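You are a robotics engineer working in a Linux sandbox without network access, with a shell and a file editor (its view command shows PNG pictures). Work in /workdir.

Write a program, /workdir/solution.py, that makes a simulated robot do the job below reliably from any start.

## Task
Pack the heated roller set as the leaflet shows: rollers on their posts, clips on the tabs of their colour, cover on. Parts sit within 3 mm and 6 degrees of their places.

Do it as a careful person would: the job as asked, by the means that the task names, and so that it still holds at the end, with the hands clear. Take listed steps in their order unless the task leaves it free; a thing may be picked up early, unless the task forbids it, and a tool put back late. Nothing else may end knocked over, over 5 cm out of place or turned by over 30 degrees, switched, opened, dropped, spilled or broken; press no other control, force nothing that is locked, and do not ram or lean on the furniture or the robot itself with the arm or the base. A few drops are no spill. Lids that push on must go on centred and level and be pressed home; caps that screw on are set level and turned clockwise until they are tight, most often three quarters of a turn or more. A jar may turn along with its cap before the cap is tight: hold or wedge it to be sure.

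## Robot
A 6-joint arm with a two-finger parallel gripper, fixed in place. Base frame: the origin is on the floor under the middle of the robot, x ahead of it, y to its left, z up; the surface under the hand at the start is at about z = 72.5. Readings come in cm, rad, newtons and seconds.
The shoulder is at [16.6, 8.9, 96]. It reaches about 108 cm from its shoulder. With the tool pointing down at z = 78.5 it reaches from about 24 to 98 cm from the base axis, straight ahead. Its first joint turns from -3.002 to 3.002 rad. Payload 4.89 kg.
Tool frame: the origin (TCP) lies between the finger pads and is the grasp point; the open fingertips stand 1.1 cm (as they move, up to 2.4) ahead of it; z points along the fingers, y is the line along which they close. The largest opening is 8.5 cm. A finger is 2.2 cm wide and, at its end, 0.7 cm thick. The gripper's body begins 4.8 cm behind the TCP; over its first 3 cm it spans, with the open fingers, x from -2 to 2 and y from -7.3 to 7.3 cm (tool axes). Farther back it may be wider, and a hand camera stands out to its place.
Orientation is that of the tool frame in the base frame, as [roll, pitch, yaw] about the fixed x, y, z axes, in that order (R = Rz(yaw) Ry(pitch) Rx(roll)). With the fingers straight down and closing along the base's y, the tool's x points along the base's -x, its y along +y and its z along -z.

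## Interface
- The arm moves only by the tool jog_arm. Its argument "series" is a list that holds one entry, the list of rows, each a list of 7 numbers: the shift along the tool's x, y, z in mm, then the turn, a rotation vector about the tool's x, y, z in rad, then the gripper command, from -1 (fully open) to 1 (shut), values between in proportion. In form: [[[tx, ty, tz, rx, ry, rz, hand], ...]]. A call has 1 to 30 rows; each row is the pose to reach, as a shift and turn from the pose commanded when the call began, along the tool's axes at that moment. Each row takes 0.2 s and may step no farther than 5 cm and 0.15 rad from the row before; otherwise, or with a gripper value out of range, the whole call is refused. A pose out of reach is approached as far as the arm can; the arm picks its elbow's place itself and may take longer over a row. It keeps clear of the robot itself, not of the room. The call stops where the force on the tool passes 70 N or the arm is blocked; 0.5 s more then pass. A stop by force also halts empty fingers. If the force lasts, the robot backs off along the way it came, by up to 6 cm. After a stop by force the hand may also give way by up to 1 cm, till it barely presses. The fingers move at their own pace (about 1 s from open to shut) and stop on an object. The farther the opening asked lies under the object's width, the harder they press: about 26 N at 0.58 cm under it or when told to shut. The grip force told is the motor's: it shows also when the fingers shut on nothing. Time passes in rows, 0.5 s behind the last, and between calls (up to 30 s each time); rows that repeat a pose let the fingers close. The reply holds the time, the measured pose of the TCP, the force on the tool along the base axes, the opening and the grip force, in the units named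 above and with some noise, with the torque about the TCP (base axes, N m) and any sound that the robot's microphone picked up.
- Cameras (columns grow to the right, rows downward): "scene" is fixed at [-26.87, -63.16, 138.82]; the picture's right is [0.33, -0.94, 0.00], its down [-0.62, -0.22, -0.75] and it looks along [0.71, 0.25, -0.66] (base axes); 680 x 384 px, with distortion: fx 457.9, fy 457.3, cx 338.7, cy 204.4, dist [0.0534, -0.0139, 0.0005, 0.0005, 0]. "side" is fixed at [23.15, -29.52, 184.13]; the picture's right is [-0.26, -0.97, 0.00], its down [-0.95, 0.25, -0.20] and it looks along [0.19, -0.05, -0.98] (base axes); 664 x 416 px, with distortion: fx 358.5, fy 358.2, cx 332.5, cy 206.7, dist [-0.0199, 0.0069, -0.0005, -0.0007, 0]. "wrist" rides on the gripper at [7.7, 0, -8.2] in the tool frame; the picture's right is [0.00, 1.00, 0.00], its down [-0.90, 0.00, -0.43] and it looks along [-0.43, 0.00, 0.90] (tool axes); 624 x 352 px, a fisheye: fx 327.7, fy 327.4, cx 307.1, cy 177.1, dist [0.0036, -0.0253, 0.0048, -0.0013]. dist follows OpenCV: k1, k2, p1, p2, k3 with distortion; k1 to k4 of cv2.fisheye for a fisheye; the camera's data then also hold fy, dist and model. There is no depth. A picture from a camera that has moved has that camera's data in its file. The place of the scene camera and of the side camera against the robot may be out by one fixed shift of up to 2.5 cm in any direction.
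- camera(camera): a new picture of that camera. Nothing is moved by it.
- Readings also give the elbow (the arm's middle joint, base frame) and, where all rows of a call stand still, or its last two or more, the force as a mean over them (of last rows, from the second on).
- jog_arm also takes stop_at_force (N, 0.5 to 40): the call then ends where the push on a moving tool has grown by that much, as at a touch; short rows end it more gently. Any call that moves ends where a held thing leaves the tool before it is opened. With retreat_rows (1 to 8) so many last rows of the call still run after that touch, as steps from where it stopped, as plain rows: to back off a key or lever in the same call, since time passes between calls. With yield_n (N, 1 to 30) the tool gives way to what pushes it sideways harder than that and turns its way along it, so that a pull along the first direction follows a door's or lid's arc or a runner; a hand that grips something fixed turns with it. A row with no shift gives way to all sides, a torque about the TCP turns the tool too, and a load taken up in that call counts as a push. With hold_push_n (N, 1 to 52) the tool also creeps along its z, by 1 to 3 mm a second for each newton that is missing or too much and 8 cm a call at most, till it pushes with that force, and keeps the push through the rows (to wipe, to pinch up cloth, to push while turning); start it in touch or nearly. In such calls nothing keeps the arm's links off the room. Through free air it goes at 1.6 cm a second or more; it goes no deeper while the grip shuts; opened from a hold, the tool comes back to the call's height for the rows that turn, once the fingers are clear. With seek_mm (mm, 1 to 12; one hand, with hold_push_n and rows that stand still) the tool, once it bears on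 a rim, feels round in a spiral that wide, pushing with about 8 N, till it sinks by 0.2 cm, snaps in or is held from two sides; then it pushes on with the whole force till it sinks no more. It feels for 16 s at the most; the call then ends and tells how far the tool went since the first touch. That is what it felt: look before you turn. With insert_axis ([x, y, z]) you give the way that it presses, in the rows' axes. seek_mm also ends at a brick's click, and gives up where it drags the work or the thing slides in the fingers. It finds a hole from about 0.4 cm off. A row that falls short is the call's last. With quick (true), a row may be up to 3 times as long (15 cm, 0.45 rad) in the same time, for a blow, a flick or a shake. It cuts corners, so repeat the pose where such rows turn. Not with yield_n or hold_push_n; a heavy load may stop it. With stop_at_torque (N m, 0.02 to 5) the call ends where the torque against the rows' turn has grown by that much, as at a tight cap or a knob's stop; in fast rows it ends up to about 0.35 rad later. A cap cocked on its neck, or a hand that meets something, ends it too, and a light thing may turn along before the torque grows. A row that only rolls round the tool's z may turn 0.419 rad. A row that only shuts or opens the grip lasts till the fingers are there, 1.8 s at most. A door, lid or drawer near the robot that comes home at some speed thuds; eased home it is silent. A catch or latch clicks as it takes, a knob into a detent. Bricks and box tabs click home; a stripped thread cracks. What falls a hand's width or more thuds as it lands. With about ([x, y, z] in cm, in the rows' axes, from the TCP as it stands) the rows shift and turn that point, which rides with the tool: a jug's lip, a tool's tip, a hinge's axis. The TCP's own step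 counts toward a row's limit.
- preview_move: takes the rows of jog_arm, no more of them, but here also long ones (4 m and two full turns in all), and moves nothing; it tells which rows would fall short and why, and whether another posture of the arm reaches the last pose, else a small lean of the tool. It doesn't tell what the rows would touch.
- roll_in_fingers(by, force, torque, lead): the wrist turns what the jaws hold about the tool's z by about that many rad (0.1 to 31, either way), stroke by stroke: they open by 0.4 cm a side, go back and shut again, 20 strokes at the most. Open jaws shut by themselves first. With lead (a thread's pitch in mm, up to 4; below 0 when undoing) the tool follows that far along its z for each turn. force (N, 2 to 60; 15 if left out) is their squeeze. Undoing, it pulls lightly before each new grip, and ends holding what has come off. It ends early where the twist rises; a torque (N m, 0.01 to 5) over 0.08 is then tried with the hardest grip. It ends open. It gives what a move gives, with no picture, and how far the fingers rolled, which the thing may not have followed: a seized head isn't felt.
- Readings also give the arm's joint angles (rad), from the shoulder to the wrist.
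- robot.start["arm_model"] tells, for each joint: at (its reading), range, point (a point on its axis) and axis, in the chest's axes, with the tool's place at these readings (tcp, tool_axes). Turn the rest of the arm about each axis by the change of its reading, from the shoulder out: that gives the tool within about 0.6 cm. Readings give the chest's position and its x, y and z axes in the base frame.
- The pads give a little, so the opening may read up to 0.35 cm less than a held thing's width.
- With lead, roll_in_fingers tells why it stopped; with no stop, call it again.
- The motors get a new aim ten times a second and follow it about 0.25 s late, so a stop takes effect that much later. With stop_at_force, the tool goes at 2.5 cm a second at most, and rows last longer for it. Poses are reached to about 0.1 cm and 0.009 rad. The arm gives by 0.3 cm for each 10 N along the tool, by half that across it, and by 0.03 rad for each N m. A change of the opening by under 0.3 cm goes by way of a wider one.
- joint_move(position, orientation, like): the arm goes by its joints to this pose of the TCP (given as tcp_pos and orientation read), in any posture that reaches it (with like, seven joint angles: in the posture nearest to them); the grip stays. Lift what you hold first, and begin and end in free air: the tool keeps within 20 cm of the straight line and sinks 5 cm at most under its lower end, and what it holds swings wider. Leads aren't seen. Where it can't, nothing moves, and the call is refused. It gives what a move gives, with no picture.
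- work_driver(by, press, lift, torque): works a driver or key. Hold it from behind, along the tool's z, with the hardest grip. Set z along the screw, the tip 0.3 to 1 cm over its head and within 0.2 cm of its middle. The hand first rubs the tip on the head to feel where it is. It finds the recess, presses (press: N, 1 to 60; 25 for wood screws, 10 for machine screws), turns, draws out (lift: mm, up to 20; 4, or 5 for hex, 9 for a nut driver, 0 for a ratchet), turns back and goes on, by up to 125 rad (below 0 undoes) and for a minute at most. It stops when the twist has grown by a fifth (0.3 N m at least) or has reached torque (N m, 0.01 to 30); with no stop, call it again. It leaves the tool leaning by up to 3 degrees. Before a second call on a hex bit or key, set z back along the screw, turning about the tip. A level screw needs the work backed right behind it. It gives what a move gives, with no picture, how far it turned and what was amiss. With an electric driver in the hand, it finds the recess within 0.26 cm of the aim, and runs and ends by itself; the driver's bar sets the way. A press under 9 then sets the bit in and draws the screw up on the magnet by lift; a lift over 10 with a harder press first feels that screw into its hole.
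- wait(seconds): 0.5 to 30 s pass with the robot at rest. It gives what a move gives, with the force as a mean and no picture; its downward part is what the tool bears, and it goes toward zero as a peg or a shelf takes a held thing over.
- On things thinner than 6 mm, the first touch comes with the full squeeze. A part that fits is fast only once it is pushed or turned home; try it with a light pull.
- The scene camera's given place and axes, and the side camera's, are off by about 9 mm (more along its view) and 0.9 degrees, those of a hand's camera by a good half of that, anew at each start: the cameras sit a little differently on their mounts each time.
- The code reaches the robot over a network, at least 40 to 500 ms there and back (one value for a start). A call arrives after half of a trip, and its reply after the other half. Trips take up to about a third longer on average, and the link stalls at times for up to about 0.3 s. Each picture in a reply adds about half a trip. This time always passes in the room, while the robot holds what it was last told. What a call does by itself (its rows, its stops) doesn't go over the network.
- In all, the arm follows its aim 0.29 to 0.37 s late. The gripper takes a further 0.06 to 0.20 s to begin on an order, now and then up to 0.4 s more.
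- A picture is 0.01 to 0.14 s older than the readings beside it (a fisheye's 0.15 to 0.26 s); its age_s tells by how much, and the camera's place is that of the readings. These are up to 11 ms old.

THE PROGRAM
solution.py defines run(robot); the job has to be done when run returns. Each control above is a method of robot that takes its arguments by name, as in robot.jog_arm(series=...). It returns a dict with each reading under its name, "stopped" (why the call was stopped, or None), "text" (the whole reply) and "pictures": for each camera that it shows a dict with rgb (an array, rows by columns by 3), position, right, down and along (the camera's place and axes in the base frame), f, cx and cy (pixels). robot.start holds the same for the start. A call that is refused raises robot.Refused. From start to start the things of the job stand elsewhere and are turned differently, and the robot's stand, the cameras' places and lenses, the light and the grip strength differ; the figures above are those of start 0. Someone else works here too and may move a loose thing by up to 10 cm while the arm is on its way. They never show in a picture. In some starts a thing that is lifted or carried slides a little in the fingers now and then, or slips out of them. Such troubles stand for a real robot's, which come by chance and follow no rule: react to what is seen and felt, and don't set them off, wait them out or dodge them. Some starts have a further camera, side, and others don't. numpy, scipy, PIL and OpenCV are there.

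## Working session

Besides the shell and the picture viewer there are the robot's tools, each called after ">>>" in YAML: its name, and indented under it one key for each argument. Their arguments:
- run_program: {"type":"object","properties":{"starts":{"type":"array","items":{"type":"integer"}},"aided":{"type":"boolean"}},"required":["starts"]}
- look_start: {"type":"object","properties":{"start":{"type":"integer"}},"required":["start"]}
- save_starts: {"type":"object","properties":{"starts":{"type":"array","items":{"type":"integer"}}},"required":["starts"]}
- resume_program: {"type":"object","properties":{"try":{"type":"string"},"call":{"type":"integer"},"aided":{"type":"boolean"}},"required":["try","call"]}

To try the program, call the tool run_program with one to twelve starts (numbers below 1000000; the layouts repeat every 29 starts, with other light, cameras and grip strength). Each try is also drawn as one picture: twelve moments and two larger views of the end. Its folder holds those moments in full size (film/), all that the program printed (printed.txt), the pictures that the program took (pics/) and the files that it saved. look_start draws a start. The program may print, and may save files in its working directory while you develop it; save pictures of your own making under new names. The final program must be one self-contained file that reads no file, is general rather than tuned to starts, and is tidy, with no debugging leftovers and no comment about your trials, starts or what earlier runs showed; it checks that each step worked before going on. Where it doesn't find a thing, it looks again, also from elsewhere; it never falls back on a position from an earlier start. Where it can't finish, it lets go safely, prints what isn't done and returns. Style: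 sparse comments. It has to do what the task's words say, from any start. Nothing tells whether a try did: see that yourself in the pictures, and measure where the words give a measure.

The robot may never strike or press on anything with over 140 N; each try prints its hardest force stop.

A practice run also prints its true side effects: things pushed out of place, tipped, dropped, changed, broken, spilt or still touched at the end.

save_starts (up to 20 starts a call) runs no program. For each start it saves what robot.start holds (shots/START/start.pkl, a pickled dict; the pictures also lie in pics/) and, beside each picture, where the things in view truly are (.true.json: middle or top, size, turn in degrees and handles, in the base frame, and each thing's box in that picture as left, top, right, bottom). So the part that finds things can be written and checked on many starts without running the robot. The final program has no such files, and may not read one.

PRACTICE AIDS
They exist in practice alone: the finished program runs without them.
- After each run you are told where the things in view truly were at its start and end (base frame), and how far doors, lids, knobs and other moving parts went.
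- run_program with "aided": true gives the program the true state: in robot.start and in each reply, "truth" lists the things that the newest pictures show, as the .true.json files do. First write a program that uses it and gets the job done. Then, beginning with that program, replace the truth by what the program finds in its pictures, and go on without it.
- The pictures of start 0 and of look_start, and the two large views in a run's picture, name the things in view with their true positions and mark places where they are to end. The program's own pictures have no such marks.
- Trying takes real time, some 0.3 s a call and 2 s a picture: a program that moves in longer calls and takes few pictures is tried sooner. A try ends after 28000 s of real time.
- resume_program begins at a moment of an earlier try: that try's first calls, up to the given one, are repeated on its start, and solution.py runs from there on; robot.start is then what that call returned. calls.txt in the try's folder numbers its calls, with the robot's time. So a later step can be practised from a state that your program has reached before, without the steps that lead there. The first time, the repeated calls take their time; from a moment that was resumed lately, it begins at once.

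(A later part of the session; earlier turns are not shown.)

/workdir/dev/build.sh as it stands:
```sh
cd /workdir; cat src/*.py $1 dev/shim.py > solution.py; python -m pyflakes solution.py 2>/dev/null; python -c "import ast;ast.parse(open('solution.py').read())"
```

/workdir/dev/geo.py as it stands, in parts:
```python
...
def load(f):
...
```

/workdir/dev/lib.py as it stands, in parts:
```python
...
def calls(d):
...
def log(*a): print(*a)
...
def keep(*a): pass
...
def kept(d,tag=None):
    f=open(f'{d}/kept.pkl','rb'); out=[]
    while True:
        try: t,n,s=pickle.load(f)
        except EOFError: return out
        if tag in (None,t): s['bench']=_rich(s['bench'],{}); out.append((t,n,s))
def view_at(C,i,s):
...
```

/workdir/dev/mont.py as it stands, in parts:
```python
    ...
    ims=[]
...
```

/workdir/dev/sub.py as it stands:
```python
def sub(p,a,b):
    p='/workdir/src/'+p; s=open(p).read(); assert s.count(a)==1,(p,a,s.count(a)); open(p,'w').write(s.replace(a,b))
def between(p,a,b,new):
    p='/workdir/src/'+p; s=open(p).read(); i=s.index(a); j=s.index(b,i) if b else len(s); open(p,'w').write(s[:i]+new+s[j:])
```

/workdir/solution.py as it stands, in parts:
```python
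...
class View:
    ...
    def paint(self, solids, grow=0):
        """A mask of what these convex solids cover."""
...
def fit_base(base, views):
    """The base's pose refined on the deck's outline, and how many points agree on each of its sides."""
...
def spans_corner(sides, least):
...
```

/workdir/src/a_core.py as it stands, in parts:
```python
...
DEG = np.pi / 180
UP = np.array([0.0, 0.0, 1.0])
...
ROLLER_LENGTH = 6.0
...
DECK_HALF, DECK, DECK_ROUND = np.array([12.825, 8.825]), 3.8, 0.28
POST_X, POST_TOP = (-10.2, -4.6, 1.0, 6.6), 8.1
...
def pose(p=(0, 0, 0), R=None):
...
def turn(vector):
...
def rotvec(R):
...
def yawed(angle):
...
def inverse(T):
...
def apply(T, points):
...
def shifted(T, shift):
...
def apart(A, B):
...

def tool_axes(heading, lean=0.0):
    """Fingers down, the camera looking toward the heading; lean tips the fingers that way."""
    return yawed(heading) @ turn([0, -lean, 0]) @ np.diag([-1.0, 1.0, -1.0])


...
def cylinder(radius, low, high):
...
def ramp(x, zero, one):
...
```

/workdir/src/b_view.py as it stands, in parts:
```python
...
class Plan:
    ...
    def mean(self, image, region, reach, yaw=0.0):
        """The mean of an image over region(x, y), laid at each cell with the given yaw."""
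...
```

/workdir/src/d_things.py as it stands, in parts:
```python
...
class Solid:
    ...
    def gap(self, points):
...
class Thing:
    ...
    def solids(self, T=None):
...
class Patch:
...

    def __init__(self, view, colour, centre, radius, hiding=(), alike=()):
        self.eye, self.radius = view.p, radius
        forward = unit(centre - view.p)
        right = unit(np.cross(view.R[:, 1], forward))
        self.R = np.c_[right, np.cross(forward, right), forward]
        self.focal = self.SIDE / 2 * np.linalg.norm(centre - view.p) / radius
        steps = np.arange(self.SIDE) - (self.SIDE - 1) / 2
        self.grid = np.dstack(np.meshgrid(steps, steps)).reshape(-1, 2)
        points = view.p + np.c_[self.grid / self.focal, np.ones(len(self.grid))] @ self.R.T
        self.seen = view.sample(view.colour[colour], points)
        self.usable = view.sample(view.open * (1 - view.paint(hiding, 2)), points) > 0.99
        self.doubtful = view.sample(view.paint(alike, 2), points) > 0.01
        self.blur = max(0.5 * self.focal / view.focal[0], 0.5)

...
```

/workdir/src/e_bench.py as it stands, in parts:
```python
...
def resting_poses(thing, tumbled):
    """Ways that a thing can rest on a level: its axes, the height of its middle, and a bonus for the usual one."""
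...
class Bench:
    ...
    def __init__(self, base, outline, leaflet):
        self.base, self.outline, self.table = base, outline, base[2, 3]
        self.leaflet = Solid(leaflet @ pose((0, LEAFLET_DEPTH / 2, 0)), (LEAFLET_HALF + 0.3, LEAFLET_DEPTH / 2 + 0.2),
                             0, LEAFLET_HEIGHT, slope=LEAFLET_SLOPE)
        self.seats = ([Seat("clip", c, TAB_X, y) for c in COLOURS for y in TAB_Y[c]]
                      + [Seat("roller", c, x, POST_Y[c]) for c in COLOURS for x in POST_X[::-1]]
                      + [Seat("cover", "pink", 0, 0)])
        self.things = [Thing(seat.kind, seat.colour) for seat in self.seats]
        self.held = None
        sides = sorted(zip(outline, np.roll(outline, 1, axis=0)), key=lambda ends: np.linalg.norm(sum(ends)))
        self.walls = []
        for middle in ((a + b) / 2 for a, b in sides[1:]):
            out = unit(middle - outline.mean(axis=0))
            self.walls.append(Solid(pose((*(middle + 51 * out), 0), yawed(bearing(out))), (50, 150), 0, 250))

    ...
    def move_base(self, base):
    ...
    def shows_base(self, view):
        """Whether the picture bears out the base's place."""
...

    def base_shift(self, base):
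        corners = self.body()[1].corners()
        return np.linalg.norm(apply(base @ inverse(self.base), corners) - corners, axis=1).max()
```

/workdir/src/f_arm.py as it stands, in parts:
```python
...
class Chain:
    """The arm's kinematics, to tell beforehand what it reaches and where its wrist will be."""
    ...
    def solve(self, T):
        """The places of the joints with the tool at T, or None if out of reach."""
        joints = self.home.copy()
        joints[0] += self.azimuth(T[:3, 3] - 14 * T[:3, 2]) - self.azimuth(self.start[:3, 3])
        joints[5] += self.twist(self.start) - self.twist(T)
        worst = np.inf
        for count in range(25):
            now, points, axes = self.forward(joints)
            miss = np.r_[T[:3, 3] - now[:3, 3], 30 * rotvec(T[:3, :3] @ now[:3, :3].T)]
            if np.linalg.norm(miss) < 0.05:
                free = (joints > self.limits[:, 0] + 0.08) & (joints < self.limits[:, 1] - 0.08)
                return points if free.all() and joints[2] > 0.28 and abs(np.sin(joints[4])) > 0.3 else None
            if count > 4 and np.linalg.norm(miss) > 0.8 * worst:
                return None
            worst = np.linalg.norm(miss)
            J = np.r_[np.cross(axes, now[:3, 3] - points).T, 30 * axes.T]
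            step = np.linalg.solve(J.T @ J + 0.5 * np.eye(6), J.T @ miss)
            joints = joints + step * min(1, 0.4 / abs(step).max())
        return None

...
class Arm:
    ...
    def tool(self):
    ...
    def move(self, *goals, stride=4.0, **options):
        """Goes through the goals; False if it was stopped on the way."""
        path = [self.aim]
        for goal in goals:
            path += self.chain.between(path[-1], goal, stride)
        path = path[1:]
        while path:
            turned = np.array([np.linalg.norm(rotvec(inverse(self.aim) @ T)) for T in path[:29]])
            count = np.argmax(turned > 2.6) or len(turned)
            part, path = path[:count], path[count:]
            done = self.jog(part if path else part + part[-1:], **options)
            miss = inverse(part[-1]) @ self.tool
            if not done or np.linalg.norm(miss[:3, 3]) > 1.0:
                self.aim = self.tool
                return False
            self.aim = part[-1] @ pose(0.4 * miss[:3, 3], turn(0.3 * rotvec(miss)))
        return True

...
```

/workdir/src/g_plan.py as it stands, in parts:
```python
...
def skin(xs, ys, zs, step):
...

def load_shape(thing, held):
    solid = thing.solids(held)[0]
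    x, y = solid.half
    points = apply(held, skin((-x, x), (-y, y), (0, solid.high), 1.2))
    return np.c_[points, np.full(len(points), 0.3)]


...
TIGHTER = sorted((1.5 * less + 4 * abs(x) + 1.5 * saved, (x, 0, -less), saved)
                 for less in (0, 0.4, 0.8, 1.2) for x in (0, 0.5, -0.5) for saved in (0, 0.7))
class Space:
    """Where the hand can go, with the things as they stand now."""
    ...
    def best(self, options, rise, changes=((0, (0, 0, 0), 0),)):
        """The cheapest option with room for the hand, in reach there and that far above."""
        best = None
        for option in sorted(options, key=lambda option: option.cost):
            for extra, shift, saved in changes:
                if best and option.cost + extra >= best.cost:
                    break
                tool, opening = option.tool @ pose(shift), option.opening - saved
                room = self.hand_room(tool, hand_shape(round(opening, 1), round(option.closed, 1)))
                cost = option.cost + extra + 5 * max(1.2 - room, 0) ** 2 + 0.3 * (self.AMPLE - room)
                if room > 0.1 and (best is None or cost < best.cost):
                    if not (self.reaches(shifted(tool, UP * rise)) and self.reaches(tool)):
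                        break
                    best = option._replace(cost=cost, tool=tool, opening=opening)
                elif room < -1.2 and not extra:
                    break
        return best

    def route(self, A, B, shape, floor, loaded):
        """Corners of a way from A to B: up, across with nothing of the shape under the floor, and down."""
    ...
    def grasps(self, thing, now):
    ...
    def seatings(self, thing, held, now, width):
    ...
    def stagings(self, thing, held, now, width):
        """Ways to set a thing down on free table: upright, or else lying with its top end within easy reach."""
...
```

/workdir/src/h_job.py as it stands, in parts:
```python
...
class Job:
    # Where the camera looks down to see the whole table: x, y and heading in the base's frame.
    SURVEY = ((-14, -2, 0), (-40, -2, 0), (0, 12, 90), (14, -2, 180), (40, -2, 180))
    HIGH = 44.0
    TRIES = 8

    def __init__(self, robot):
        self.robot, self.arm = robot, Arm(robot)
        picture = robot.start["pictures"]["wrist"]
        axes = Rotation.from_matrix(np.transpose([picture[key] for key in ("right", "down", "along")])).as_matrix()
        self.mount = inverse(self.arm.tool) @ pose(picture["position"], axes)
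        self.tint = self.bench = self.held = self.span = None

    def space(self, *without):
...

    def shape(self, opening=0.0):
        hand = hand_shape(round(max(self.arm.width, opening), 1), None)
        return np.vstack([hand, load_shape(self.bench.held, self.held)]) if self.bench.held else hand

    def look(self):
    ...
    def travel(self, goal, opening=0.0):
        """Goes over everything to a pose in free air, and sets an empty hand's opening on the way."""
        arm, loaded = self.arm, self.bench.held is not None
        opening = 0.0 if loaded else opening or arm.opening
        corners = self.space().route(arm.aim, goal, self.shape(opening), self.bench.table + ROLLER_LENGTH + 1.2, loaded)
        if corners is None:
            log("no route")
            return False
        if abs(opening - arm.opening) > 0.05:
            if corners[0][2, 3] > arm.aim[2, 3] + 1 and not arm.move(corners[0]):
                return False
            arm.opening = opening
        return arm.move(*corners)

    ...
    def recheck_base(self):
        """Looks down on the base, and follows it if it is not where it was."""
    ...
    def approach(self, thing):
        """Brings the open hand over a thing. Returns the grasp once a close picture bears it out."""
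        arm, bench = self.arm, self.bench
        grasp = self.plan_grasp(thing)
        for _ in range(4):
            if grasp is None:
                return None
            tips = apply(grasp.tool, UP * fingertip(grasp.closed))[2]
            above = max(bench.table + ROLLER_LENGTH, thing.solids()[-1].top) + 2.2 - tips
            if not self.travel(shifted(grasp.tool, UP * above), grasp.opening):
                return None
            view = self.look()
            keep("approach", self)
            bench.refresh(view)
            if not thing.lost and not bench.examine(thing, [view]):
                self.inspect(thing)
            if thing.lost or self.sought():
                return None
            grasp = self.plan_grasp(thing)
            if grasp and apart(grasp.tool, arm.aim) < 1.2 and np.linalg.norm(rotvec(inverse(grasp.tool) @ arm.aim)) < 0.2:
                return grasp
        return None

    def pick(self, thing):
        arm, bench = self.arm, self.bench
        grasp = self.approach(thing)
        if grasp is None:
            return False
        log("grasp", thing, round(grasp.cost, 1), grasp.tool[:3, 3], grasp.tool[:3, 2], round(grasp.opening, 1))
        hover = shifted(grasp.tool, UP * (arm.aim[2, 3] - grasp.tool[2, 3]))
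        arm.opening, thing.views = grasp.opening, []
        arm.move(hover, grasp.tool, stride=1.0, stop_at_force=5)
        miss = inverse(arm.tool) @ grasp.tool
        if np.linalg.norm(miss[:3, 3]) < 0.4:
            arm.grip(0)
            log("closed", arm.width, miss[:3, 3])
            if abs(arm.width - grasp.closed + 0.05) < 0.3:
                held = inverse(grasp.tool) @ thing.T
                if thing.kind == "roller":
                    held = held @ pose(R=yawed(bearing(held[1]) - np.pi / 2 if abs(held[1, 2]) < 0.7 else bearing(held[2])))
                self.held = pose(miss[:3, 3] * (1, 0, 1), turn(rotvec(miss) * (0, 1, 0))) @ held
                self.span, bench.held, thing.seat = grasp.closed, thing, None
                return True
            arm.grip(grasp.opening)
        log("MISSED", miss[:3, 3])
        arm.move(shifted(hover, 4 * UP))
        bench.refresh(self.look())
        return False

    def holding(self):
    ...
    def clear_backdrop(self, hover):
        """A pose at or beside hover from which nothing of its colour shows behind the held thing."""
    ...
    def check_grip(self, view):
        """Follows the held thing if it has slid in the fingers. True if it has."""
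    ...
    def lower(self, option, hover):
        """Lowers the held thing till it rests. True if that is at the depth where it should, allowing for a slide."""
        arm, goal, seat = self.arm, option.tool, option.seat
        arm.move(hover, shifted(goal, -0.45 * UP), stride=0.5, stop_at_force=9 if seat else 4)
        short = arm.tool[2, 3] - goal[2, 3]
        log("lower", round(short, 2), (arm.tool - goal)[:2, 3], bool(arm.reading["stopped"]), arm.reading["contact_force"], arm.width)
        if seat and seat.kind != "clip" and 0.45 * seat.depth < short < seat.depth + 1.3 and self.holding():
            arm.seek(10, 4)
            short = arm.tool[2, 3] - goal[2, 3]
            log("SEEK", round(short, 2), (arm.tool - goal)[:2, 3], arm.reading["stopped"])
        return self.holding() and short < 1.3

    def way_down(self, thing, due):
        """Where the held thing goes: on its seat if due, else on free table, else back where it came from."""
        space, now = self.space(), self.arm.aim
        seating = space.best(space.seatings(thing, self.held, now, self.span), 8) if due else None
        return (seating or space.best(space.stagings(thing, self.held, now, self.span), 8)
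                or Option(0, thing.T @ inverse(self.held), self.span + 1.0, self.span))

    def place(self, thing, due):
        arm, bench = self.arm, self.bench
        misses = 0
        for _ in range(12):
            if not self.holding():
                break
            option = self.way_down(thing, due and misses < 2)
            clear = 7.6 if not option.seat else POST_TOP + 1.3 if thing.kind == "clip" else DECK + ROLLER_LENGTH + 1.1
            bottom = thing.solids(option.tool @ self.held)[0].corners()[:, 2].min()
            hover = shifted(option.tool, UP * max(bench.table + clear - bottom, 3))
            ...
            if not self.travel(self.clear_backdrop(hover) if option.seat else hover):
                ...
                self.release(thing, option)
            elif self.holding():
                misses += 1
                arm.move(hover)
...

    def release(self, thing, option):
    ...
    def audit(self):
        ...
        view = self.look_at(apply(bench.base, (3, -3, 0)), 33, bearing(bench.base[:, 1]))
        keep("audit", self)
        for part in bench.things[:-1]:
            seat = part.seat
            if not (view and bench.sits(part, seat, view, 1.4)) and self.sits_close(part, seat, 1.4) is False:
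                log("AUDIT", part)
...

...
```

View /workdir/runs/014_start77/film/11_981s.png

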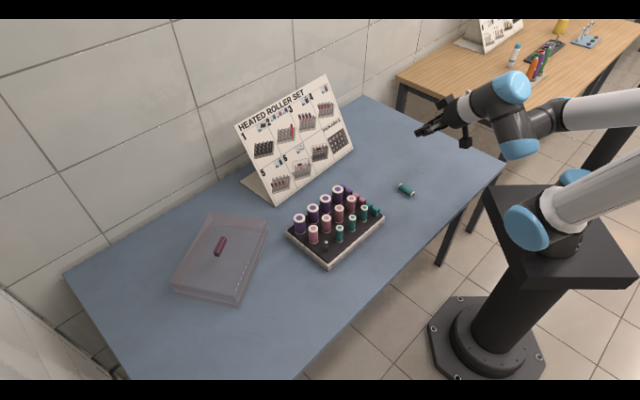

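```bash
cd /workdir; awk '$1>=44 && $1<=156' runs/014_start77/log.txt | cut -c1-170; echo; awk '$1>=66 && $1<=86' runs/014_start68/log.txt | cut -c1-170;  awk '$1>=52 && $1<=106' runs/014_start48/log.txt | cut -c1-170
```

```text
 44  138  243 examine a teal clip 1.012 [48.57 -8.63 72.55] [0. 0. 1.] 1
 44  138  243 grasp a teal clip 0.9 [48.57 -8.63 76.05] [ 0.  0. -1.] 3.2
 46  145  247 closed 1.79 [ 0.05 -0.05 -0.08]
 46  145  247 place a teal clip True 2.2 [ 53.39 -12.16  79.77] [-0.  0. -1.]
 48  148  254 grip a teal clip 0.964 0.965 [-0.   -0.   -0.04] [0. 0. 0.]
 49  154  261 lower -0.0 [ 0.17 -0.1 ] True [0.7, -1.3, 0.2] 1.79
 52  157  267 base [-0.02  0.03] 0.04 [39 16 27 59]
 52  157  267 sits a teal clip True False 1.0 [0.24 0.05] 0.3
 54  161  271 sits a teal clip True False 1.0 [0.24 0.04] 0.5
 54  161  271 NOT SEATED
 56  167  277 examine a purple clip 1.015 [67.33 11.03 72.55] [0. 0. 1.] 1
 56  167  277 grasp a purple clip 1.4 [67.33 11.03 76.45] [ 0.  0. -1.] 3.2
 58  173  281 closed 1.78 [-0.14 -0.09  0.  ]
 58  173  281 place a purple clip True 2.3 [ 61.41 -20.17  80.25] [ 0. -0. -1.]
 59  176  284   stopped: stopped in row 10: the held thing left the tool; the commanded pose is now the measured one []
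 59  176  284 SLIPPED a purple clip [65.93 -0.98 85.62] stopped in row 10: the held thing left the tool; the commanded pose is now the measured one
 59  176  284 search ['a purple clip'] [66.03 -1.08 72.55]
 61  182  294 blob a purple clip 0.98 [65.67  9.4  72.55] [0. 0. 1.]
 61  182  294 found a purple clip [65.67  9.4  72.55] [0. 0. 1.]
 63  191  304 examine a pink clip 0.997 [52.06 -0.2  72.55] [0. 0. 1.] 1
 63  191  305 grasp a pink clip 3.5 [51.59 -0.39 75.95] [ 0.33  0.13 -0.93] 3.2
 65  198  309 closed 1.8 [ 0.   -0.14 -0.09]
 65  198  310 place a pink clip True 5.3 [ 57.11 -15.87  79.67] [ 0.25 -0.25 -0.93]
 67  202  319 grip a pink clip 0.906 0.915 [-0.    0.   -0.11] [0. 0. 0.]
 68  208  325 lower 0.05 [0.   0.11] True [-0.5, 0.0, 1.1] 1.8
 71  211  330 base [-0.03 -0.05] 0.09 [17 26  3  0]
 71  211  330 sits a pink clip False False 0.0 [ 0.37 -0.23] 1.9
 73  216  338 sits a pink clip True False 1.0 [0.   0.07] 0.0
 75  224  347 examine a pink clip 1.016 [92.79 33.24 72.55] [0. 0. 1.] 1
 77  230  354 examine a pink clip 1.011 [92.78 33.38 72.55] [0. 0. 1.] 2
 79  237  362 examine a pink clip 1.012 [92.77 33.38 72.55] [0. 0. 1.] 3
 79  237  362 grasp a pink clip 3.5 [92.82 32.72 75.88] [-0.03  0.47 -0.88] 3.2
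 81  244  366 closed 1.81 [-0.01  0.05 -0.05]
 81  244  366 place a pink clip False 2.4 [75.68 14.22 75.84] [-0.44  0.16 -0.88]
 83  253  378 lower -0.01 [0.02 0.09] True [0.3, 0.2, 1.6] 1.81
 88  260  391 examine a pink clip 1.003 [75.14 14.52 72.55] [0. 0. 1.] 1
 88  260  391 grasp a pink clip 0.1 [75.14 14.52 76.05] [ 0.  0. -1.] 3.2
 90  267  395 closed 1.8 [-0.13 -0.13  0.06]
 90  267  395 place a pink clip True 1.4 [ 59.38 -18.14  79.91] [-0.  0. -1.]
 92  272  403 grip a pink clip 0.949 0.952 [ 0.    0.   -0.07] [0. 0. 0.]
 93  277  409 lower 0.03 [-0.15  0.06] True [0.3, -0.7, 0.5] 1.8
 96  280  415 base [-0.06 -0.  ] 0.08 [24 35 24  0]
 96  280  415 sits a pink clip True False 1.0 [-0.13 -0.01] -0.7
102  296  436 examine a teal clip 1.0 [ 53.53 -12.24  76.35] [0. 0. 1.] 3
104  305  444 sits a teal clip True False 1.0 [0.24 0.04] 0.3
106  309  449 examine a teal clip 1.02 [ 53.53 -12.23  76.35] [0. 0. 1.] 1
112  325  467 examine a teal clip 0.985 [ 53.5  -12.2   76.35] [0. 0. 1.] 4
114  333  475 examine a teal clip 1.022 [ 53.51 -12.23  76.35] [0. 0. 1.] 1
120  349  491 examine a teal clip 0.985 [ 53.49 -12.25  76.35] [0. 0. 1.] 4
122  360  503 examine a teal clip 0.987 [ 53.5  -12.18  76.35] [0. 0. 1.] 4
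122  360  503 grasp a teal clip 1.8 [ 53.5  -12.18  79.85] [ 0.  0. -1.] 3.2
124  366  508 closed 1.81 [ 0.03 -0.01 -0.02]
124  366  508 place a teal clip False 1.7 [ 42.1  -51.59  76.03] [-0.  0. -1.]
126  376  518 lower 0.02 [-0.13  0.03] True [-0.5, -0.6, 1.3] 1.81
131  383  531 examine a teal clip 1.012 [ 41.93 -51.61  72.55] [0. 0. 1.] 1
131  383  531 grasp a teal clip 0.0 [ 41.93 -51.61  76.05] [ 0.  0. -1.] 3.2
133  390  536 closed 1.81 [-0.02 -0.09  0.04]
133  390  536 place a teal clip True 1.6 [ 53.35 -12.12  79.89] [ 0. -0. -1.]
135  394  544 grip a teal clip 0.967 0.973 [-0.    0.   -0.09] [0. 0. 0.]
136  400  550 lower 0.01 [ 0.1  -0.06] True [0.4, -0.4, 1.1] 1.81
139  404  556 base [-0.05  0.  ] 0.06 [39 17 27 59]
139  404  556 sits a teal clip True False 1.0 [0.13 0.02] -0.4
141  411  566 examine a purple clip 1.002 [65.68  9.34 72.55] [0. 0. 1.] 1
141  411  567 grasp a purple clip 5.9 [64.89 10.25 75.99] [ 0.44 -0.5  -0.74] 3.2
143  419  572 closed 1.81 [-0.04 -0.    0.06]
143  419  572 place a purple clip False 1.5 [73.89 14.87 76.  ] [ 0.63 -0.23 -0.75]
145  427  582 lower -0.0 [ 0.02 -0.11] True [0.6, -0.6, -0.2] 1.81
150  434  591 examine a purple clip 1.013 [75.11 14.35 72.55] [0. 0. 1.] 1
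150  434  591 grasp a purple clip 0.1 [75.11 14.35 76.05] [ 0.  0. -1.] 3.2
152  440  595 closed 1.81 [-0.09  0.07 -0.19]
152  440  595 place a purple clip True 2.8 [ 61.45 -20.2   79.66] [ 0. -0. -1.]
154  445  604 grip a purple clip 0.972 0.974 [-0.    0.   -0.05] [0. 0. 0.]
155  451  612 lower 0.01 [ 0.03 -0.03] True [-0.2, 0.7, 0.2] 1.81

 66  186  269 grip a teal clip 0.979 0.98 [-0.   -0.   -0.04] [0. 0. 0.]
 67  191  275 lower -0.01 [ 0.01 -0.06] True [-0.3, 0.9, 1.5] 1.77
 70  194  279 base [-0.04 -0.03] 0.06 [27 18 27 59]
 70  194  280 sits a teal clip True False 1.0 [ 0.03 -0.03] 1.1
 72  201  291 examine a purple clip 1.018 [ 64.65 -15.19  72.5 ] [0. 0. 1.] 1
 72  201  292 grasp a purple clip 9.0 [ 64.33 -15.1   75.96] [ 0.23 -0.06 -0.97] 3.2
 74  208  296 closed 1.8 [-0.04  0.11  0.06]
 74  208  296 place a purple clip False 2.8 [ 19.41 -67.98  76.01] [ 0.04 -0.24 -0.97]
 76  218  312 lower 0.0 [ 0.07 -0.04] True [0.4, 0.3, 0.5] 1.8
 81  226  324 examine a purple clip 1.013 [ 19.54 -68.41  72.5 ] [0. 0. 1.] 1
 81  226  324 grasp a purple clip 0.2 [ 19.54 -68.41  76.  ] [ 0.  0. -1.] 3.2
 83  232  328 closed 1.76 [-0.   -0.03  0.06]
 83  232  328 place a purple clip True 2.7 [ 50.9  -52.06  79.86] [-0.  0. -1.]
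 85  236  336 grip a purple clip 0.977 0.978 [ 0.    0.   -0.04] [0. 0. 0.]
 86  242  342 lower 0.02 [-0.06  0.03] True [0.0, -0.4, 1.2] 1.76
 52  144  252 base [-0.04  0.02] 0.05 [26 12 27 59]
 52  144  252 sits a teal clip True False 1.0 [ 0.02 -0.02] 0.1
 54  150  260 examine a pink clip 1.015 [92.78 33.4  72.61] [0. 0. 1.] 1
 56  156  266 examine a pink clip 1.01 [92.76 33.37 72.61] [0. 0. 1.] 2
 56  156  266 grasp a pink clip 3.5 [92.83 32.72 75.95] [-0.05  0.47 -0.88] 3.2
 58  162  271 closed 0.0 [-0.05  0.07 -0.  ]
 59  164  272 MISSED [-0.05  0.07 -0.  ]
 61  165  275 lost a pink clip [92.76 33.37 72.61] 0.0
 61  165  277 blob a pink clip 1.01 [93.97 39.8  72.61] [0. 0. 1.]
 61  165  277 found a pink clip [93.97 39.8  72.61] [0. 0. 1.]
 63  172  285 examine a purple clip 1.014 [67.33 11.02 72.61] [0. 0. 1.] 1
 63  172  285 grasp a purple clip 1.4 [67.33 11.02 76.51] [ 0.  0. -1.] 3.2
 65  178  290 closed 1.77 [-0.   -0.01  0.04]
 65  178  290 place a purple clip True 2.6 [ 61.5  -20.23  80.35] [ 0. -0. -1.]
 67  182  297 grip a purple clip 0.979 0.979 [-0.    0.   -0.01] [0. 0. 0.]
 68  187  302 lower 0.01 [-0.03 -0.02] True [-0.6, 1.1, -0.2] 1.77
 71  190  307 base [-0.03  0.  ] 0.04 [16 54 18  0]
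 71  190  307 sits a purple clip True False 1.0 [ 0.02 -0.06] -0.1
 73  196  314 examine a pink clip 0.998 [52.04 -0.2  72.61] [0. 0. 1.] 1
 73  196  314 grasp a pink clip 3.2 [51.58 -0.39 76.02] [ 0.33  0.14 -0.93] 3.2
 75  202  320 closed 1.83 [0.01 0.01 0.01]
 75  202  320 place a pink clip True 5.0 [ 57.08 -15.82  79.83] [ 0.25 -0.25 -0.93]
 77  206  328 grip a pink clip 0.907 0.912 [ 0.   -0.   -0.08] [0. 0. 0.]
 78  211  333 lower -0.0 [ 0.03 -0.04] True [-0.8, 0.3, -0.1] 1.83
 81  215  339 base [-0.03 -0.02] 0.04 [18 27  3  0]
 81  215  339 sits a pink clip False False 0.0 [0.19 0.09] 1.0
 83  219  345 sits a pink clip True False 1.0 [ 0.18 -0.01] 0.0
 85  226  352 examine a pink clip 1.013 [93.97 39.84 72.61] [0. 0. 1.] 1
 87  232  359 examine a pink clip 1.005 [93.98 39.86 72.61] [0. 0. 1.] 2
 90  243  371 examine a pink clip 1.004 [93.97 39.82 72.61] [0. 0. 1.] 3
 90  243  372 grasp a pink clip 5.8 [94.03 38.77 75.63] [-0.04  0.75 -0.66] 3.2
 92  250  377 closed 1.81 [ 0.03 -0.05 -0.05]
 92  250  377 place a pink clip False 2.7 [76.06 14.11 75.58] [-0.71  0.26 -0.66]
 94  259  388 lower 0.03 [ 0.1  -0.02] True [0.5, 0.0, 1.0] 1.81
 99  266  397 examine a pink clip 1.004 [75.17 14.43 72.61] [0. 0. 1.] 1
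 99  266  397 grasp a pink clip 0.1 [75.17 14.43 76.11] [ 0.  0. -1.] 3.2
101  272  401 closed 1.8 [-0.05  0.04 -0.05]
101  272  401 place a pink clip True 2.0 [ 59.42 -18.16  79.86] [ 0. -0. -1.]
103  276  410 grip a pink clip 0.871 0.973 [-0.    0.    0.44] [0. 0. 0.]
103  276  410 SLID
103  276  410 place a pink clip True 5.3 [ 59.42 -18.17  79.42] [ 0. -0. -1.]
105  279  415 grip a pink clip 0.971 0.971 [-0.    0.    0.01] [0. 0. 0.]
106  284  421 lower -0.02 [ 0.14 -0.02] True [0.6, 0.1, 0.2] 1.8
```

```bash
cd /workdir; cat > dev/q7.py <<'E'
from lib import *
import re
rows=[]
for d in sorted(glob.glob('/workdir/runs/01[2-4]_*')):
    L=open(d+'/log.txt').read().split('\n')
    yaw=[float(re.findall(r'\] (-?[\d.]+) \[',l)[0]) for l in L if ' settle ' in l][-1]*DEG
    ax=yawed(yaw+np.pi/2)[:2,:2]
    low=None
    for l in L:
        if ' place ' in l: kind=l; low=None
        if ' lower ' in l: low=np.array(re.findall(r'\[([^\]]*)\]',l)[0].split(),float)
        if ' sits ' in l and 'clip True' in l and low is not None and 'clip True' in kind:
            off=np.array(re.findall(r'\[([^\]]*)\]',l)[0].split(),float)
            rows.append([*(low@ax),*off,float(l.split()[-1])]); low=None
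R=np.array(rows); print(len(R)); print('std',R.std(0).round(3),'mean',R.mean(0).round(3),'max',abs(R).max(0)); print(np.corrcoef(R.T)); print('resid',np.std(R[:,2]-R[:,0]), np.abs(R[:,2]-R[:,0]).max())
print(np.sort(np.hypot(R[:,2],R[:,3]))[-20:])
E
cd dev; python3 q7.py
```

```text
Traceback (most recent call last):
  File "/workdir/dev/q7.py", line 6, in <module>
    yaw=[float(re.findall(r'\] (-?[\d.]+) \[',l)[0]) for l in L if ' settle ' in l][-1]*DEG
               ~~~~~~~~~~~~~~~~~~~~~~~~~~~~~~~~~^^^
IndexError: list index out of range
```

```bash
cd /workdir/dev; sed -i "s|yaw=\[float(re.findall(r'\\\\\] (-?\[\\\\d.\]+) \\\\\[',l)\[0\]) for l in L if ' settle ' in l\]\[-1\]\*DEG|yaw=bearing(kept(d,'survey')[0][2]['bench'].base[:,0])|; s|01\[2-4\]_|01[3-4]_|" q7.py; sed -n 4,7p q7.py; python3 q7.py
```

```text
for d in sorted(glob.glob('/workdir/runs/01[3-4]_*')):
    L=open(d+'/log.txt').read().split('\n')
    yaw=bearing(kept(d,'survey')[0][2]['bench'].base[:,0])
    ax=yawed(yaw+np.pi/2)[:2,:2]
122
std [0.06 0.05 0.07 0.05 0.42] mean [ 0.03  0.01  0.06 -0.   -0.04] max [0.19 0.14 0.26 0.12 1.1 ]
[[1.   0.13 0.84 0.14 0.11]
 [0.13 1.   0.03 0.9  0.13]
 [0.84 0.03 1.   0.02 0.1 ]
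 [0.14 0.9  0.02 1.   0.11]
 [0.11 0.13 0.1  0.11 1.  ]]
resid 0.037128654458876253 0.13050668163338586
[0.14 0.14 0.15 0.15 0.15 0.16 0.16 0.16 0.17 0.17 0.18 0.18 0.18 0.19 0.19 0.2  0.21 0.23 0.25 0.26]
```

```bash
cd /workdir/dev; cat > e1.py <<'E'
from sub import *
sub('f_arm.py',"free.all() and joints[2] > 0.28 and","free.all() and 0.28 < joints[2] < 2.62 and")
sub('f_arm.py',"""            self.aim = part[-1] @ pose(0.4 * miss[:3, 3], turn(0.3 * rotvec(miss)))""",
"""            trust = 0.4 + 0.5 * ramp(np.linalg.norm(miss[:3, 3]), 0.25, 0.5)
            self.aim = part[-1] @ pose(trust * miss[:3, 3], turn(0.3 * rotvec(miss)))""")
sub('a_core.py','''def tool_axes(heading''','''def alike(A, B, distance, angle):
    return apart(A, B) < distance and np.linalg.norm(rotvec(inverse(A) @ B)) < angle


def tool_axes(heading''')
sub('d_things.py',"hiding=(), alike=()","hiding=(), rivals=()")
sub('d_things.py',"view.paint(alike, 2)","view.paint(rivals, 2)")
sub('e_bench.py',"        self.held = None\n","        self.held, self.failed = None, []\n")
sub('g_plan.py',"""def load_shape(thing, held):""","""def load_shape(thing, held, margin):""")
sub('g_plan.py',"np.full(len(points), 0.3)]","np.full(len(points), margin)]")
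sub('g_plan.py',"""        best = None
        for option in sorted(options, key=lambda option: option.cost):
""","""        def with_setbacks(option):
            return option._replace(cost=option.cost + 8 * sum(alike(option.tool, T, 2.0, 0.3) for T in self.bench.failed))

        best = None
        for option in sorted(map(with_setbacks, options), key=lambda option: option.cost):
""")
sub('h_job.py',"""    def shape(self, opening=0.0):""","""    def shape(self, opening=0.0, margin=0.3):""")
sub('h_job.py',"load_shape(self.bench.held, self.held)]","load_shape(self.bench.held, self.held, margin)]")
sub('h_job.py',"""        corners = self.space().route(arm.aim, goal, self.shape(opening), self.bench.table + ROLLER_LENGTH + 1.2, loaded)
        if corners is None:
""","""        space, floor = self.space(), self.bench.table + ROLLER_LENGTH + 1.2
        corners = loaded and space.route(arm.aim, goal, self.shape(margin=self.SAG), floor, loaded)
        corners = corners or space.route(arm.aim, goal, self.shape(opening), floor, loaded)
        if corners is None:
""")
sub('h_job.py',"""    TRIES = 8
""","""    SAG = 1.8  # room left round a carried thing, which may slide in the fingers
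    TRIES = 8
""")
sub('h_job.py',"""            if not self.travel(shifted(grasp.tool, UP * above), grasp.opening):
                return None
""","""            if not self.travel(shifted(grasp.tool, UP * above), grasp.opening):
                bench.failed.append(grasp.tool)
                return None
""")
sub('h_job.py',"if grasp and apart(grasp.tool, arm.aim) < 1.2 and np.linalg.norm(rotvec(inverse(grasp.tool) @ arm.aim)) < 0.2:","if grasp and alike(grasp.tool, arm.aim, 1.2, 0.2):")
sub('h_job.py',"""        log("MISSED", miss[:3, 3])
""","""        log("MISSED", miss[:3, 3])
        bench.failed.append(grasp.tool)
""")
sub('h_job.py',"""        return self.holding() and short < 1.3
""","""        if not self.holding() or short > 1.3:
            return False
        aside = (goal - arm.tool)[:3, 3] @ self.bench.base[:3, 1]
        if seat and seat.kind == "clip" and abs(aside) > 0.07:
            arm.move(shifted(arm.aim, aside * self.bench.base[:3, 1]))
            log("centred", round(aside, 2), round((goal - arm.tool)[:3, 3] @ self.bench.base[:3, 1], 2), arm.reading["contact_force"])
        return True
""")
sub('h_job.py',"space.seatings(thing, self.held, now, self.span), 8)","space.seatings(thing, self.held, now, self.span), 9)")
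sub('h_job.py',"space.stagings(thing, self.held, now, self.span), 8)","space.stagings(thing, self.held, now, self.span), 9)")
between('h_job.py',"            clear = 7.6 if","        if self.holding():\n            raise","""            tallest = ROLLER_LENGTH if not option.seat else POST_TOP if thing.kind == "clip" else DECK + ROLLER_LENGTH
            bottom = thing.solids(option.tool @ self.held)[0].corners()[:, 2].min()
            hover = shifted(option.tool, UP * max(bench.table + tallest + 2.2 - bottom, 3))
            log("place", thing, bool(option.seat), round(option.cost, 1), option.tool[:3, 3], option.tool[:3, 2])
            ready = self.travel(self.clear_backdrop(hover) if option.seat else hover)
            if ready and (option.seat or misses):
                view = self.look()
                ready = not option.seat or thing.kind == "cover" or bench.follow_base(view)
                if self.check_grip(view):
                    continue
            if ready and (self.lower(option, hover) or misses > 3 and self.holding()):
                self.release(thing, option)
            elif self.holding():
                misses += 1
                bench.failed.append(option.tool)
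                if ready:
                    arm.move(hover)
""")
sub('e_bench.py',"""    def base_shift(self, base):""","""    def follow_base(self, view):
        \"\"\"Follows the base if the picture shows it shifted. True if it shows it where it was.\"\"\"
        base, sides = fit_base(self.base, [view])
        shifted_away = spans_corner(sides, 10) and self.base_shift(base) > 0.35
        if shifted_away:
            log("BASE MOVED", self.base_shift(base), sides)
            self.move_base(base)
        return sides.sum() > 10 and not shifted_away

    def base_shift(self, base):""")
E
python3 e1.py && sh build.sh && python3 -m pyflakes ../solution.py 2>/dev/null | head; sed -i 's/SLID|/BASE MOVED|RECHECK [0-9]*\\.[3-9]|SLID|/' ev.sh; cat ev.sh; cat t29.py | head -30; ls
```

```text
for d in "$@"; do echo "== $d $(cat $d/printed.txt | head -c 300)"; grep -E "BASE MOVED|RECHECK [0-9]*\.[3-9]|SLID|SLIPPED|MISSED|SEEK|NOT SEATED|BLOCKED|AUDIT|stopped|no route|place .* False|lost|search" $d/log.txt | cut -c1-170; done
from lib import *
import lib; lib.log=lambda *a:None
runs={}
for d in sorted(glob.glob('../runs/01[123]_*')): runs[int(d.split('start')[1])%29]=d
for L,d in sorted(runs.items()):
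    f=open(d+'/calls.pkl','rb'); S=pickle.load(f)[2]; ch=Chain(S); K=kept(d,'audit')
    if not K: continue
    s=K[0][2]; B=s['bench']; th=B.things[-1]; T0=th.T; out=[]
    for sh in [np.zeros(3)]+list(ring(6)*9):
        th.T=shifted(T0,sh); B.held=None
        cs=th.solids()[0].corners(); pts=apply(th.T,rect(COVER_HALF,1,8))
        if min(inside(B.outline,c) for c in cs)<0 or min(x.gap(pts).min() for x in B.body()+[B.leaflet])<0: out.append('.'); continue
        sp=Space(B,ch,[th]); g=sp.best(sp.grasps(th,s['aim']),13,TIGHTER)
        if g is None: out.append('X%.0f'%np.linalg.norm(th.T[:2,3])); continue
        held=inverse(g.tool)@th.T; B.held=th; sp=Space(B,ch); o=sp.best(sp.seatings(th,held,g.tool,g.closed),8)
        if o is None: out.append('S'); continue
        shape=np.vstack([hand_shape(round(g.closed,1),None),load_shape(th,held)])
        r=sp.route(g.tool,shifted(o.tool,UP*7.9),shape,B.table+7.2,True)
        out.append(('e' if g.closed>3 else 'n')+'%d'%round(lean_for(held[:3,2])/DEG)+('R' if r is None else ''))
    print(L,round(np.linalg.norm(T0[:2,3])),' '.join(out),flush=True)
__pycache__
ba1.pkl
ba1.py
build.sh
col.py
e1.py
ev.sh
geo.py
kin.py
lib.py
mont.py
mv.py
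mv2.py
p1.py
q1.py
q2.py
q3.py
q4.py
q5.py
q6.py
q7.py
shape.py
shape2.py
shim.py
sub.py
t1.py
t10.py
t11.py
t12.py
t13.py
t14.py
t2.py
t20.py
t21.py
t22.py
t23.py
t24.py
t25.py
t26.py
t27.py
t28.py
t29.py
t3.py
t4.py
t5.py
t6.py
t7.py
t8.py
t9.py
v1.py
v2.py
v3.py
x_survey.py
```

```bash
cd /workdir/dev; cat > q8.py <<'E'
from lib import *
for d in sorted(glob.glob('/workdir/runs/01[3-4]_*')):
    K=kept(d,'audit')
    if not K: continue
    C=calls(d)
    t,n,s=K[0]; v=view_at(C,n,s); print(d[-8:],s['bench'].shows_base(v))
E
python3 q8.py | paste - - ; for d in ../runs/01[1-4]_*; do grep -A6 "place the cover" $d/log.txt | grep -E "grip|lower|SEEK|sits" | cut -c15-130 | tr '\n' '|'; echo; done | cut -c1-260
```

```text
base [ 0.02 -0.01] 0.1 [14 18 11 57]	_start47 True
base [ 0.02 -0.  ] 0.03 [13 15 13 57]	_start48 True
base [0.   0.03] 0.07 [13 17 16 57]	_start52 True
base [0.03 0.06] 0.09 [ 9 14 12 57]	_start60 True
base [0.02 0.02] 0.04 [14 12 19 57]	_start61 True
base [ 0.02 -0.04] 0.1 [15 16 12 57]	_start62 True
base [0.01 0.05] 0.07 [ 8 18 14 57]	_start63 True
base [0.03 0.06] 0.09 [ 9 16 12 57]	_start65 True
base [0.04 0.05] 0.08 [ 7 16 15 57]	_start66 True
base [0.01 0.02] 0.04 [16 14 15 55]	start106 True
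base [-0.03  0.02] 0.07 [15 15 17 57]	start107 True
base [0.02 0.03] 0.05 [12 14 16 57]	start135 True
base [-0.01  0.05] 0.07 [13 13 13 57]	_start48 True
base [-0.02  0.06] 0.09 [15 14 17 58]	_start49 True
base [0.01 0.08] 0.12 [ 7 15 13 57]	_start64 True
base [0.01 0.01] 0.07 [ 8 14 14 57]	_start68 True
base [-0.02  0.05] 0.11 [ 8 19 14 57]	_start78 True
base [-0.04  0.02] 0.07 [15 17 15 57]	_start87 True
grip the cover 0.992 0.995 [-0.52  0.    0.11] [0.   2.55 0.  ]|lower 0.04 [0.06 0.05] True [-0.6, -0.8, -1.4] 1.6|sits the cover True False 1.0 [0.05 0.01] 0.6|
grip the cover 0.995 0.995 [-0.14  0.    0.05] [ 0.    0.74 -0.  ]|lower 0.0 [ 0.14 -0.01] True [0.4, -0.5, -2.4] 1.58|sits the cover True False 1.0 [-0.11  0.1 ] 0.2|
grip the cover 0.991 0.992 [-0.27  0.   -0.01] [0.   1.63 0.  ]|lower 0.03 [-0.03  0.02] True [0.2, 0.2, -2.6] 1.57|sits the cover True False 1.0 [ 0.14 -0.06] -0.0|
grip the cover 0.994 0.994 [ 0.32  0.   -0.11] [ 0.   -1.84 -0.  ]|lower 0.05 [-0.04  0.03] True [0.0, -0.5, -2.1] 1.59|sits the cover True False 1.0 [ 0.13 -0.06] -0.2|
grip the cover 0.995 0.995 [-0.21  0.    0.06] [-0.    1.26 -0.  ]|lower 0.02 [ 0.02 -0.1 ] True [-0.1, -0.7, -1.5] 1.61|sits the cover True False 1.0 [0.15 0.05] 0.4|
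grip the cover 0.925 0.928 [0.71 0.   0.14] [ 0.   -3.82  0.  ]|lower 0.03 [ 0.06 -0.06] True [-0.2, 0.9, -2.5] 1.61|sits the cover True False 1.0 [-0.01  0.11] -0.9|
grip the cover 0.991 0.993 [-0.31  0.    0.09] [ 0.    1.43 -0.  ]|lower 0.03 [-0.02 -0.1 ] True [-0.7, 0.5, -2.7] 1.58|sits the cover True False 1.0 [0.19 0.02] -0.1|
grip the cover 0.988 0.99 [-0.09  0.    0.11] [0.   0.56 0.  ]|lower -0.08 [ 0.04 -0.03] True [-0.5, -0.2, -0.8] 1.6|sits the cover True False 1.0 [0.11 0.02] 0.2|



grip the cover 0.991 0.991 [-0.26  0.    0.1 ] [ 0.    1.24 -0.  ]|lower 0.03 [0.09 0.11] True [0.5, -0.5, -3.1] 1.6|sits the cover True False 1.0 [-0.13 -0.01] 0.1|
grip the cover 0.992 0.993 [-0.26  0.    0.13] [-0.    1.39 -0.  ]|lower 0.0 [-0.09  0.02] True [0.9, 0.0, -2.8] 1.6|sits the cover True False 1.0 [ 0.18 -0.11] -0.1|
grip the cover 0.879 0.967 [5.97 0.   0.43] [ -0.   -41.26   0.  ]|lower 5.1 [-0.05 -0.08] True [0.0, -0.8, -2.1] 1.61|lower 5.11 [0.05 0.09] True [0.8, -0.2, -2.2] 1.61|lower 5.14 [ 0.14 -0.06] True [-0.5, 1.1, -2.3] 1.61|lower 5.1 [-0.17  0.02] True [0.1, 1.
grip the cover 0.979 0.992 [ 0.16  0.   -0.39] [-0.  -0.6 -0. ]|lower 0.28 [0.1  0.01] True [0.0, 0.3, -2.5] 1.59|sits the cover True False 1.0 [-0.01  0.03] 0.3|
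grip the cover 0.924 0.929 [0.37 0.   0.05] [ 0.   -1.64 -0.  ]|lower 0.01 [ 0.01 -0.02] True [1.2, 0.0, -2.9] 1.6|sits the cover True False 1.0 [0.05 0.01] -0.3|
grip the cover 0.881 0.894 [-0.16  0.   -0.71] [0.   0.27 0.  ]|lower 0.04 [ 0.02 -0.09] True [0.2, -0.8, -3.7] 1.59|sits the cover True False 1.0 [0.06 0.09] -0.1|
grip the cover 0.994 0.995 [-0.26  0.    0.06] [ 0.    1.56 -0.  ]|lower -0.0 [-0.02  0.04] True [0.0, 0.0, -2.4] 1.59|sits the cover True False 1.0 [ 0.13 -0.06] 0.3|
grip the cover 0.992 0.993 [-0.12  0.    0.05] [-0.    0.57  0.  ]|lower 0.02 [0.08 0.02] True [0.3, 0.2, -3.6] 1.6|sits the cover True False 1.0 [0.1  0.06] 0.6|
grip the cover 0.993 0.993 [ 0.27 -0.   -0.07] [ 0.   -1.47 -0.  ]|lower 0.01 [-0.04 -0.08] False [-0.1, 1.8, 3.0] 1.6|sits the cover True False 1.0 [0.14 0.03] 0.2|
grip the cover 0.987 0.989 [-0.    0.   -0.13] [0. 0. 0.]|lower 0.03 [-0.02 -0.05] False [0.7, 0.3, 3.2] 1.6|sits the cover True False 1.0 [ 0.12 -0.07] 0.5|


grip the cover 0.885 0.89 [ 0.    0.   -0.19] [0. 0. 0.]|lower 0.01 [-0.08  0.06] True [-0.4, 0.9, -2.7] 1.61|sits the cover True False 1.0 [ 0.05 -0.04] 0.1|
grip the cover 0.988 0.988 [-0.   -0.   -0.04] [0. 0. 0.]|lower 0.02 [0.08 0.03] True [-0.6, -0.4, -2.7] 1.58|sits the cover True False 1.0 [-0.09  0.  ] 0.2|
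grip the cover 0.99 0.991 [ 0.    0.   -0.07] [0. 0. 0.]|lower 0.06 [-0.04  0.02] True [-1.0, 0.3, -3.3] 1.63|sits the cover True False 1.0 [ 0.11 -0.04] -0.1|
grip the cover 0.991 0.992 [ 0.    0.   -0.05] [0. 0. 0.]|lower 0.01 [0.14 0.08] True [0.2, -0.5, -2.9] 1.62|sits the cover True False 1.0 [0.01 0.05] 0.1|
grip the cover 0.991 0.992 [-0.   -0.    0.05] [0. 0. 0.]|lower -0.0 [ 0.   -0.03] True [0.2, -0.6, -2.6] 1.61|sits the cover True False 1.0 [-0.   -0.01] -0.0|
grip the cover 0.993 0.993 [-0.    0.   -0.04] [0. 0. 0.]|lower -0.02 [-0.01 -0.04] True [-0.8, 0.6, -2.9] 1.6|sits the cover True False 1.0 [0.22 0.02] 0.2|
grip the cover 0.995 0.996 [-0.    0.   -0.06] [0. 0. 0.]|lower 0.01 [ 0.09 -0.09] True [-0.4, -0.5, -2.7] 1.59|sits the cover True False 1.0 [0.13 0.11] -0.1|
grip the cover 0.98 0.981 [ 0.   -0.   -0.03] [0. 0. 0.]|lower 0.04 [-0.06  0.05] True [0.7, 0.2, -1.9] 5.98|sits the cover True False 1.0 [ 0.02 -0.03] 0.2|
grip the cover 0.986 0.986 [-0.    0.   -0.03] [0. 0. 0.]|lower 0.0 [0.03 0.09] True [-0.7, -0.4, -2.6] 1.57|sits the cover True False 1.0 [ 0.08 -0.06] 0.3|
grip the cover 0.985 0.985 [ 0.   -0.   -0.02] [0. 0. 0.]|lower 0.03 [-0.03 -0.13] True [-1.5, -1.0, -1.2] 5.98|sits the cover True False 1.0 [0.09 0.14] 0.1|
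grip the cover 0.984 0.986 [-0.    0.   -0.04] [0. 0. 0.]|lower 0.05 [0.13 0.03] True [1.4, 0.1, -2.2] 6.01|sits the cover True False 1.0 [-0.11  0.11] 0.3|
grip the cover 0.99 0.99 [-0.    0.   -0.06] [0. 0. 0.]|lower 0.02 [ 0.02 -0.01] True [-0.3, -0.3, -0.8] 1.6|sits the cover True False 1.0 [ 0.12 -0.01] 0.0|
grip the cover 0.908 0.909 [-0.   -0.   -0.08] [0. 0. 0.]|lower 0.03 [0.09 0.01] True [0.1, 0.5, -2.5] 1.56|sits the cover True False 1.0 [0.02 0.05] -0.5|
grip the cover 0.994 0.994 [ 0.    0.   -0.02] [0. 0. 0.]|lower 0.02 [0.05 0.07] True [-0.2, 0.5, -1.1] 1.61|sits the cover True False 1.0 [ 0.04 -0.03] -0.1|

grip the cover 0.994 0.994 [-0.    0.   -0.02] [0. 0. 0.]|lower 0.03 [0.06 0.04] True [0.0, 0.6, -2.5] 1.63|sits the cover True False 1.0 [-0.04  0.  ] 0.1|
grip the cover 0.994 0.994 [0.   0.   0.03] [0. 0. 0.]|lower 0.03 [ 0.02 -0.02] True [0.0, 0.0, -2.8] 1.57|sits the cover True False 1.0 [0.02 0.04] -0.0|
```

```bash
cd /workdir/dev; cat > e2.py <<'E'
from sub import *
between('h_job.py',"        if not self.holding() or short > 1.3:","    def way_down","""        if not self.holding() or short > (min(1.3, 0.55 * seat.depth) if seat else 1.3):
            return False
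        aside = (goal - arm.tool)[:3, 3] * (1, 1, 0)
        if seat and seat.kind != "roller" and np.linalg.norm(aside) > 0.08:
            arm.move(shifted(arm.aim, aside))
            log("centred", aside[:2], (goal - arm.tool)[:2, 3], arm.reading["contact_force"])
        return True

""")
sub('h_job.py',"""        keep("audit", self)
""","""        keep("audit", self)
        if not (view and bench.shows_base(view)):
            self.recheck_base()
""")
E
python3 e2.py && sh build.sh; cat > q9.py <<'E'
from lib import *
import lib; lib.log=lambda *a:None
d='../runs/014_start87'
S=pickle.load(open(d+'/calls.pkl','rb'))[2]; ch=Chain(S); K=kept(d,'released')
rng=np.random.default_rng(0)
for idx,ti in ((2,5),(7,8),(9,10),(12,13),(16,17)):
    s=K[idx][2]; B=s['bench']; th=[t for t in B.things if not t.seat and t.kind==B.things[ti].kind and t.colour==B.things[ti].colour]
    th=(th or [t for t in B.things if not t.seat])[-1]
    out=[]; n=0
    while len(out)<25 and n<20000:
        n+=1
        ways=resting_poses(th,True); R,h,_=ways[rng.integers(len(ways))]; R=yawed(rng.uniform(0,6.3))@R
        m=apply(B.base,(*(rng.uniform(-1,1,2)*(DECK_HALF-0.5)),DECK+h)); th.T=pose(m-R[:,2]*th.level,R)
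        sp=Space(B,ch,[th])
        pts=th.solids()[0]; x=pts.half[0]
        P=apply(th.T,skin((-x,x),(-x,x),(0,pts.high),0.4)) if th.kind=='clip' else apply(th.T,np.vstack([cylinder(x,z,z+0.3) for z in np.arange(0,5.8,0.3)]))
        if min(x.gap(P).min() for x in sp.solids[2:])<-0.02: continue
        g=sp.best(sp.grasps(th,s['aim']),13,TIGHTER)
        out.append(('U' if abs(R[2,2])>.9 else 'L')+('X' if g is None else '%d'%g.cost))
    print(sum(bool(t.seat) for t in B.things),th,n,' '.join(out),flush=True)
E
time python3 q9.py
```

```text
Traceback (most recent call last):
  File "/workdir/dev/q9.py", line 18, in <module>
    g=sp.best(sp.grasps(th,s['aim']),13,TIGHTER)
  File "/workdir/src/g_plan.py", line 81, in best
    for option in sorted(map(with_setbacks, options), key=lambda option: option.cost):
                  ~~~~~~^^^^^^^^^^^^^^^^^^^^^^^^^^^^^^^^^^^^^^^^^^^^^^^^^^^^^^^^^^^^^
  File "/workdir/src/g_plan.py", line 78, in with_setbacks
    return option._replace(cost=option.cost + 8 * sum(alike(option.tool, T, 2.0, 0.3) for T in self.bench.failed))
                                                                                               ^^^^^^^^^^^^^^^^^
AttributeError: 'Bench' object has no attribute 'failed'. Did you mean: 'fallen'?

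real	0m0.972s
user	0m0.883s
sys	0m0.089s
```

```bash
cd /workdir/dev; sed -i "s|        if tag in (None,t): s\['bench'\]=_rich(s\['bench'\],{}); out|        if tag in (None,t): s['bench']=_rich(s['bench'],{}); s['bench'].__dict__.setdefault('failed',[]); out|" lib.py; time python3 q9.py
```

```text
2 a teal clip 46 L20 L26 L27 U3 L21 L28 U22 L20 L18 U20 U20 U27 U22 L27 L29 L28 U27 U23 U9 L11 U11 U20 U26 LX L24
7 a purple roller 244 U4 U1 U21 L8 U23 L21 U0 U1 U1 U0 U25 L11 L15 U18 U21 U18 U19 U22 U2 U0 L20 L21 U0 L12 U0
9 a pink roller 175 L23 L26 L14 L25 U18 U3 U18 L20 U1 L12 L25 L8 U21 U2 L19 U18 U19 U0 U18 U0 U19 U19 L14 L30 L24
12 a pink roller 217 L22 U0 U18 L9 L26 L24 L28 L23 LX LX U3 U0 L14 U0 U18 LX L9 U3 U3 U0 LX U9 U18 U21 U22
16 a teal roller 247 L23 U6 U3 L14 U24 L31 L21 U19 U5 L24 U24 UX LX LX U5 U23 UX LX U19 L32 LX L23 U22 U6 LX
real	8m57.931s
user	8m57.469s
sys	0m0.100s
```

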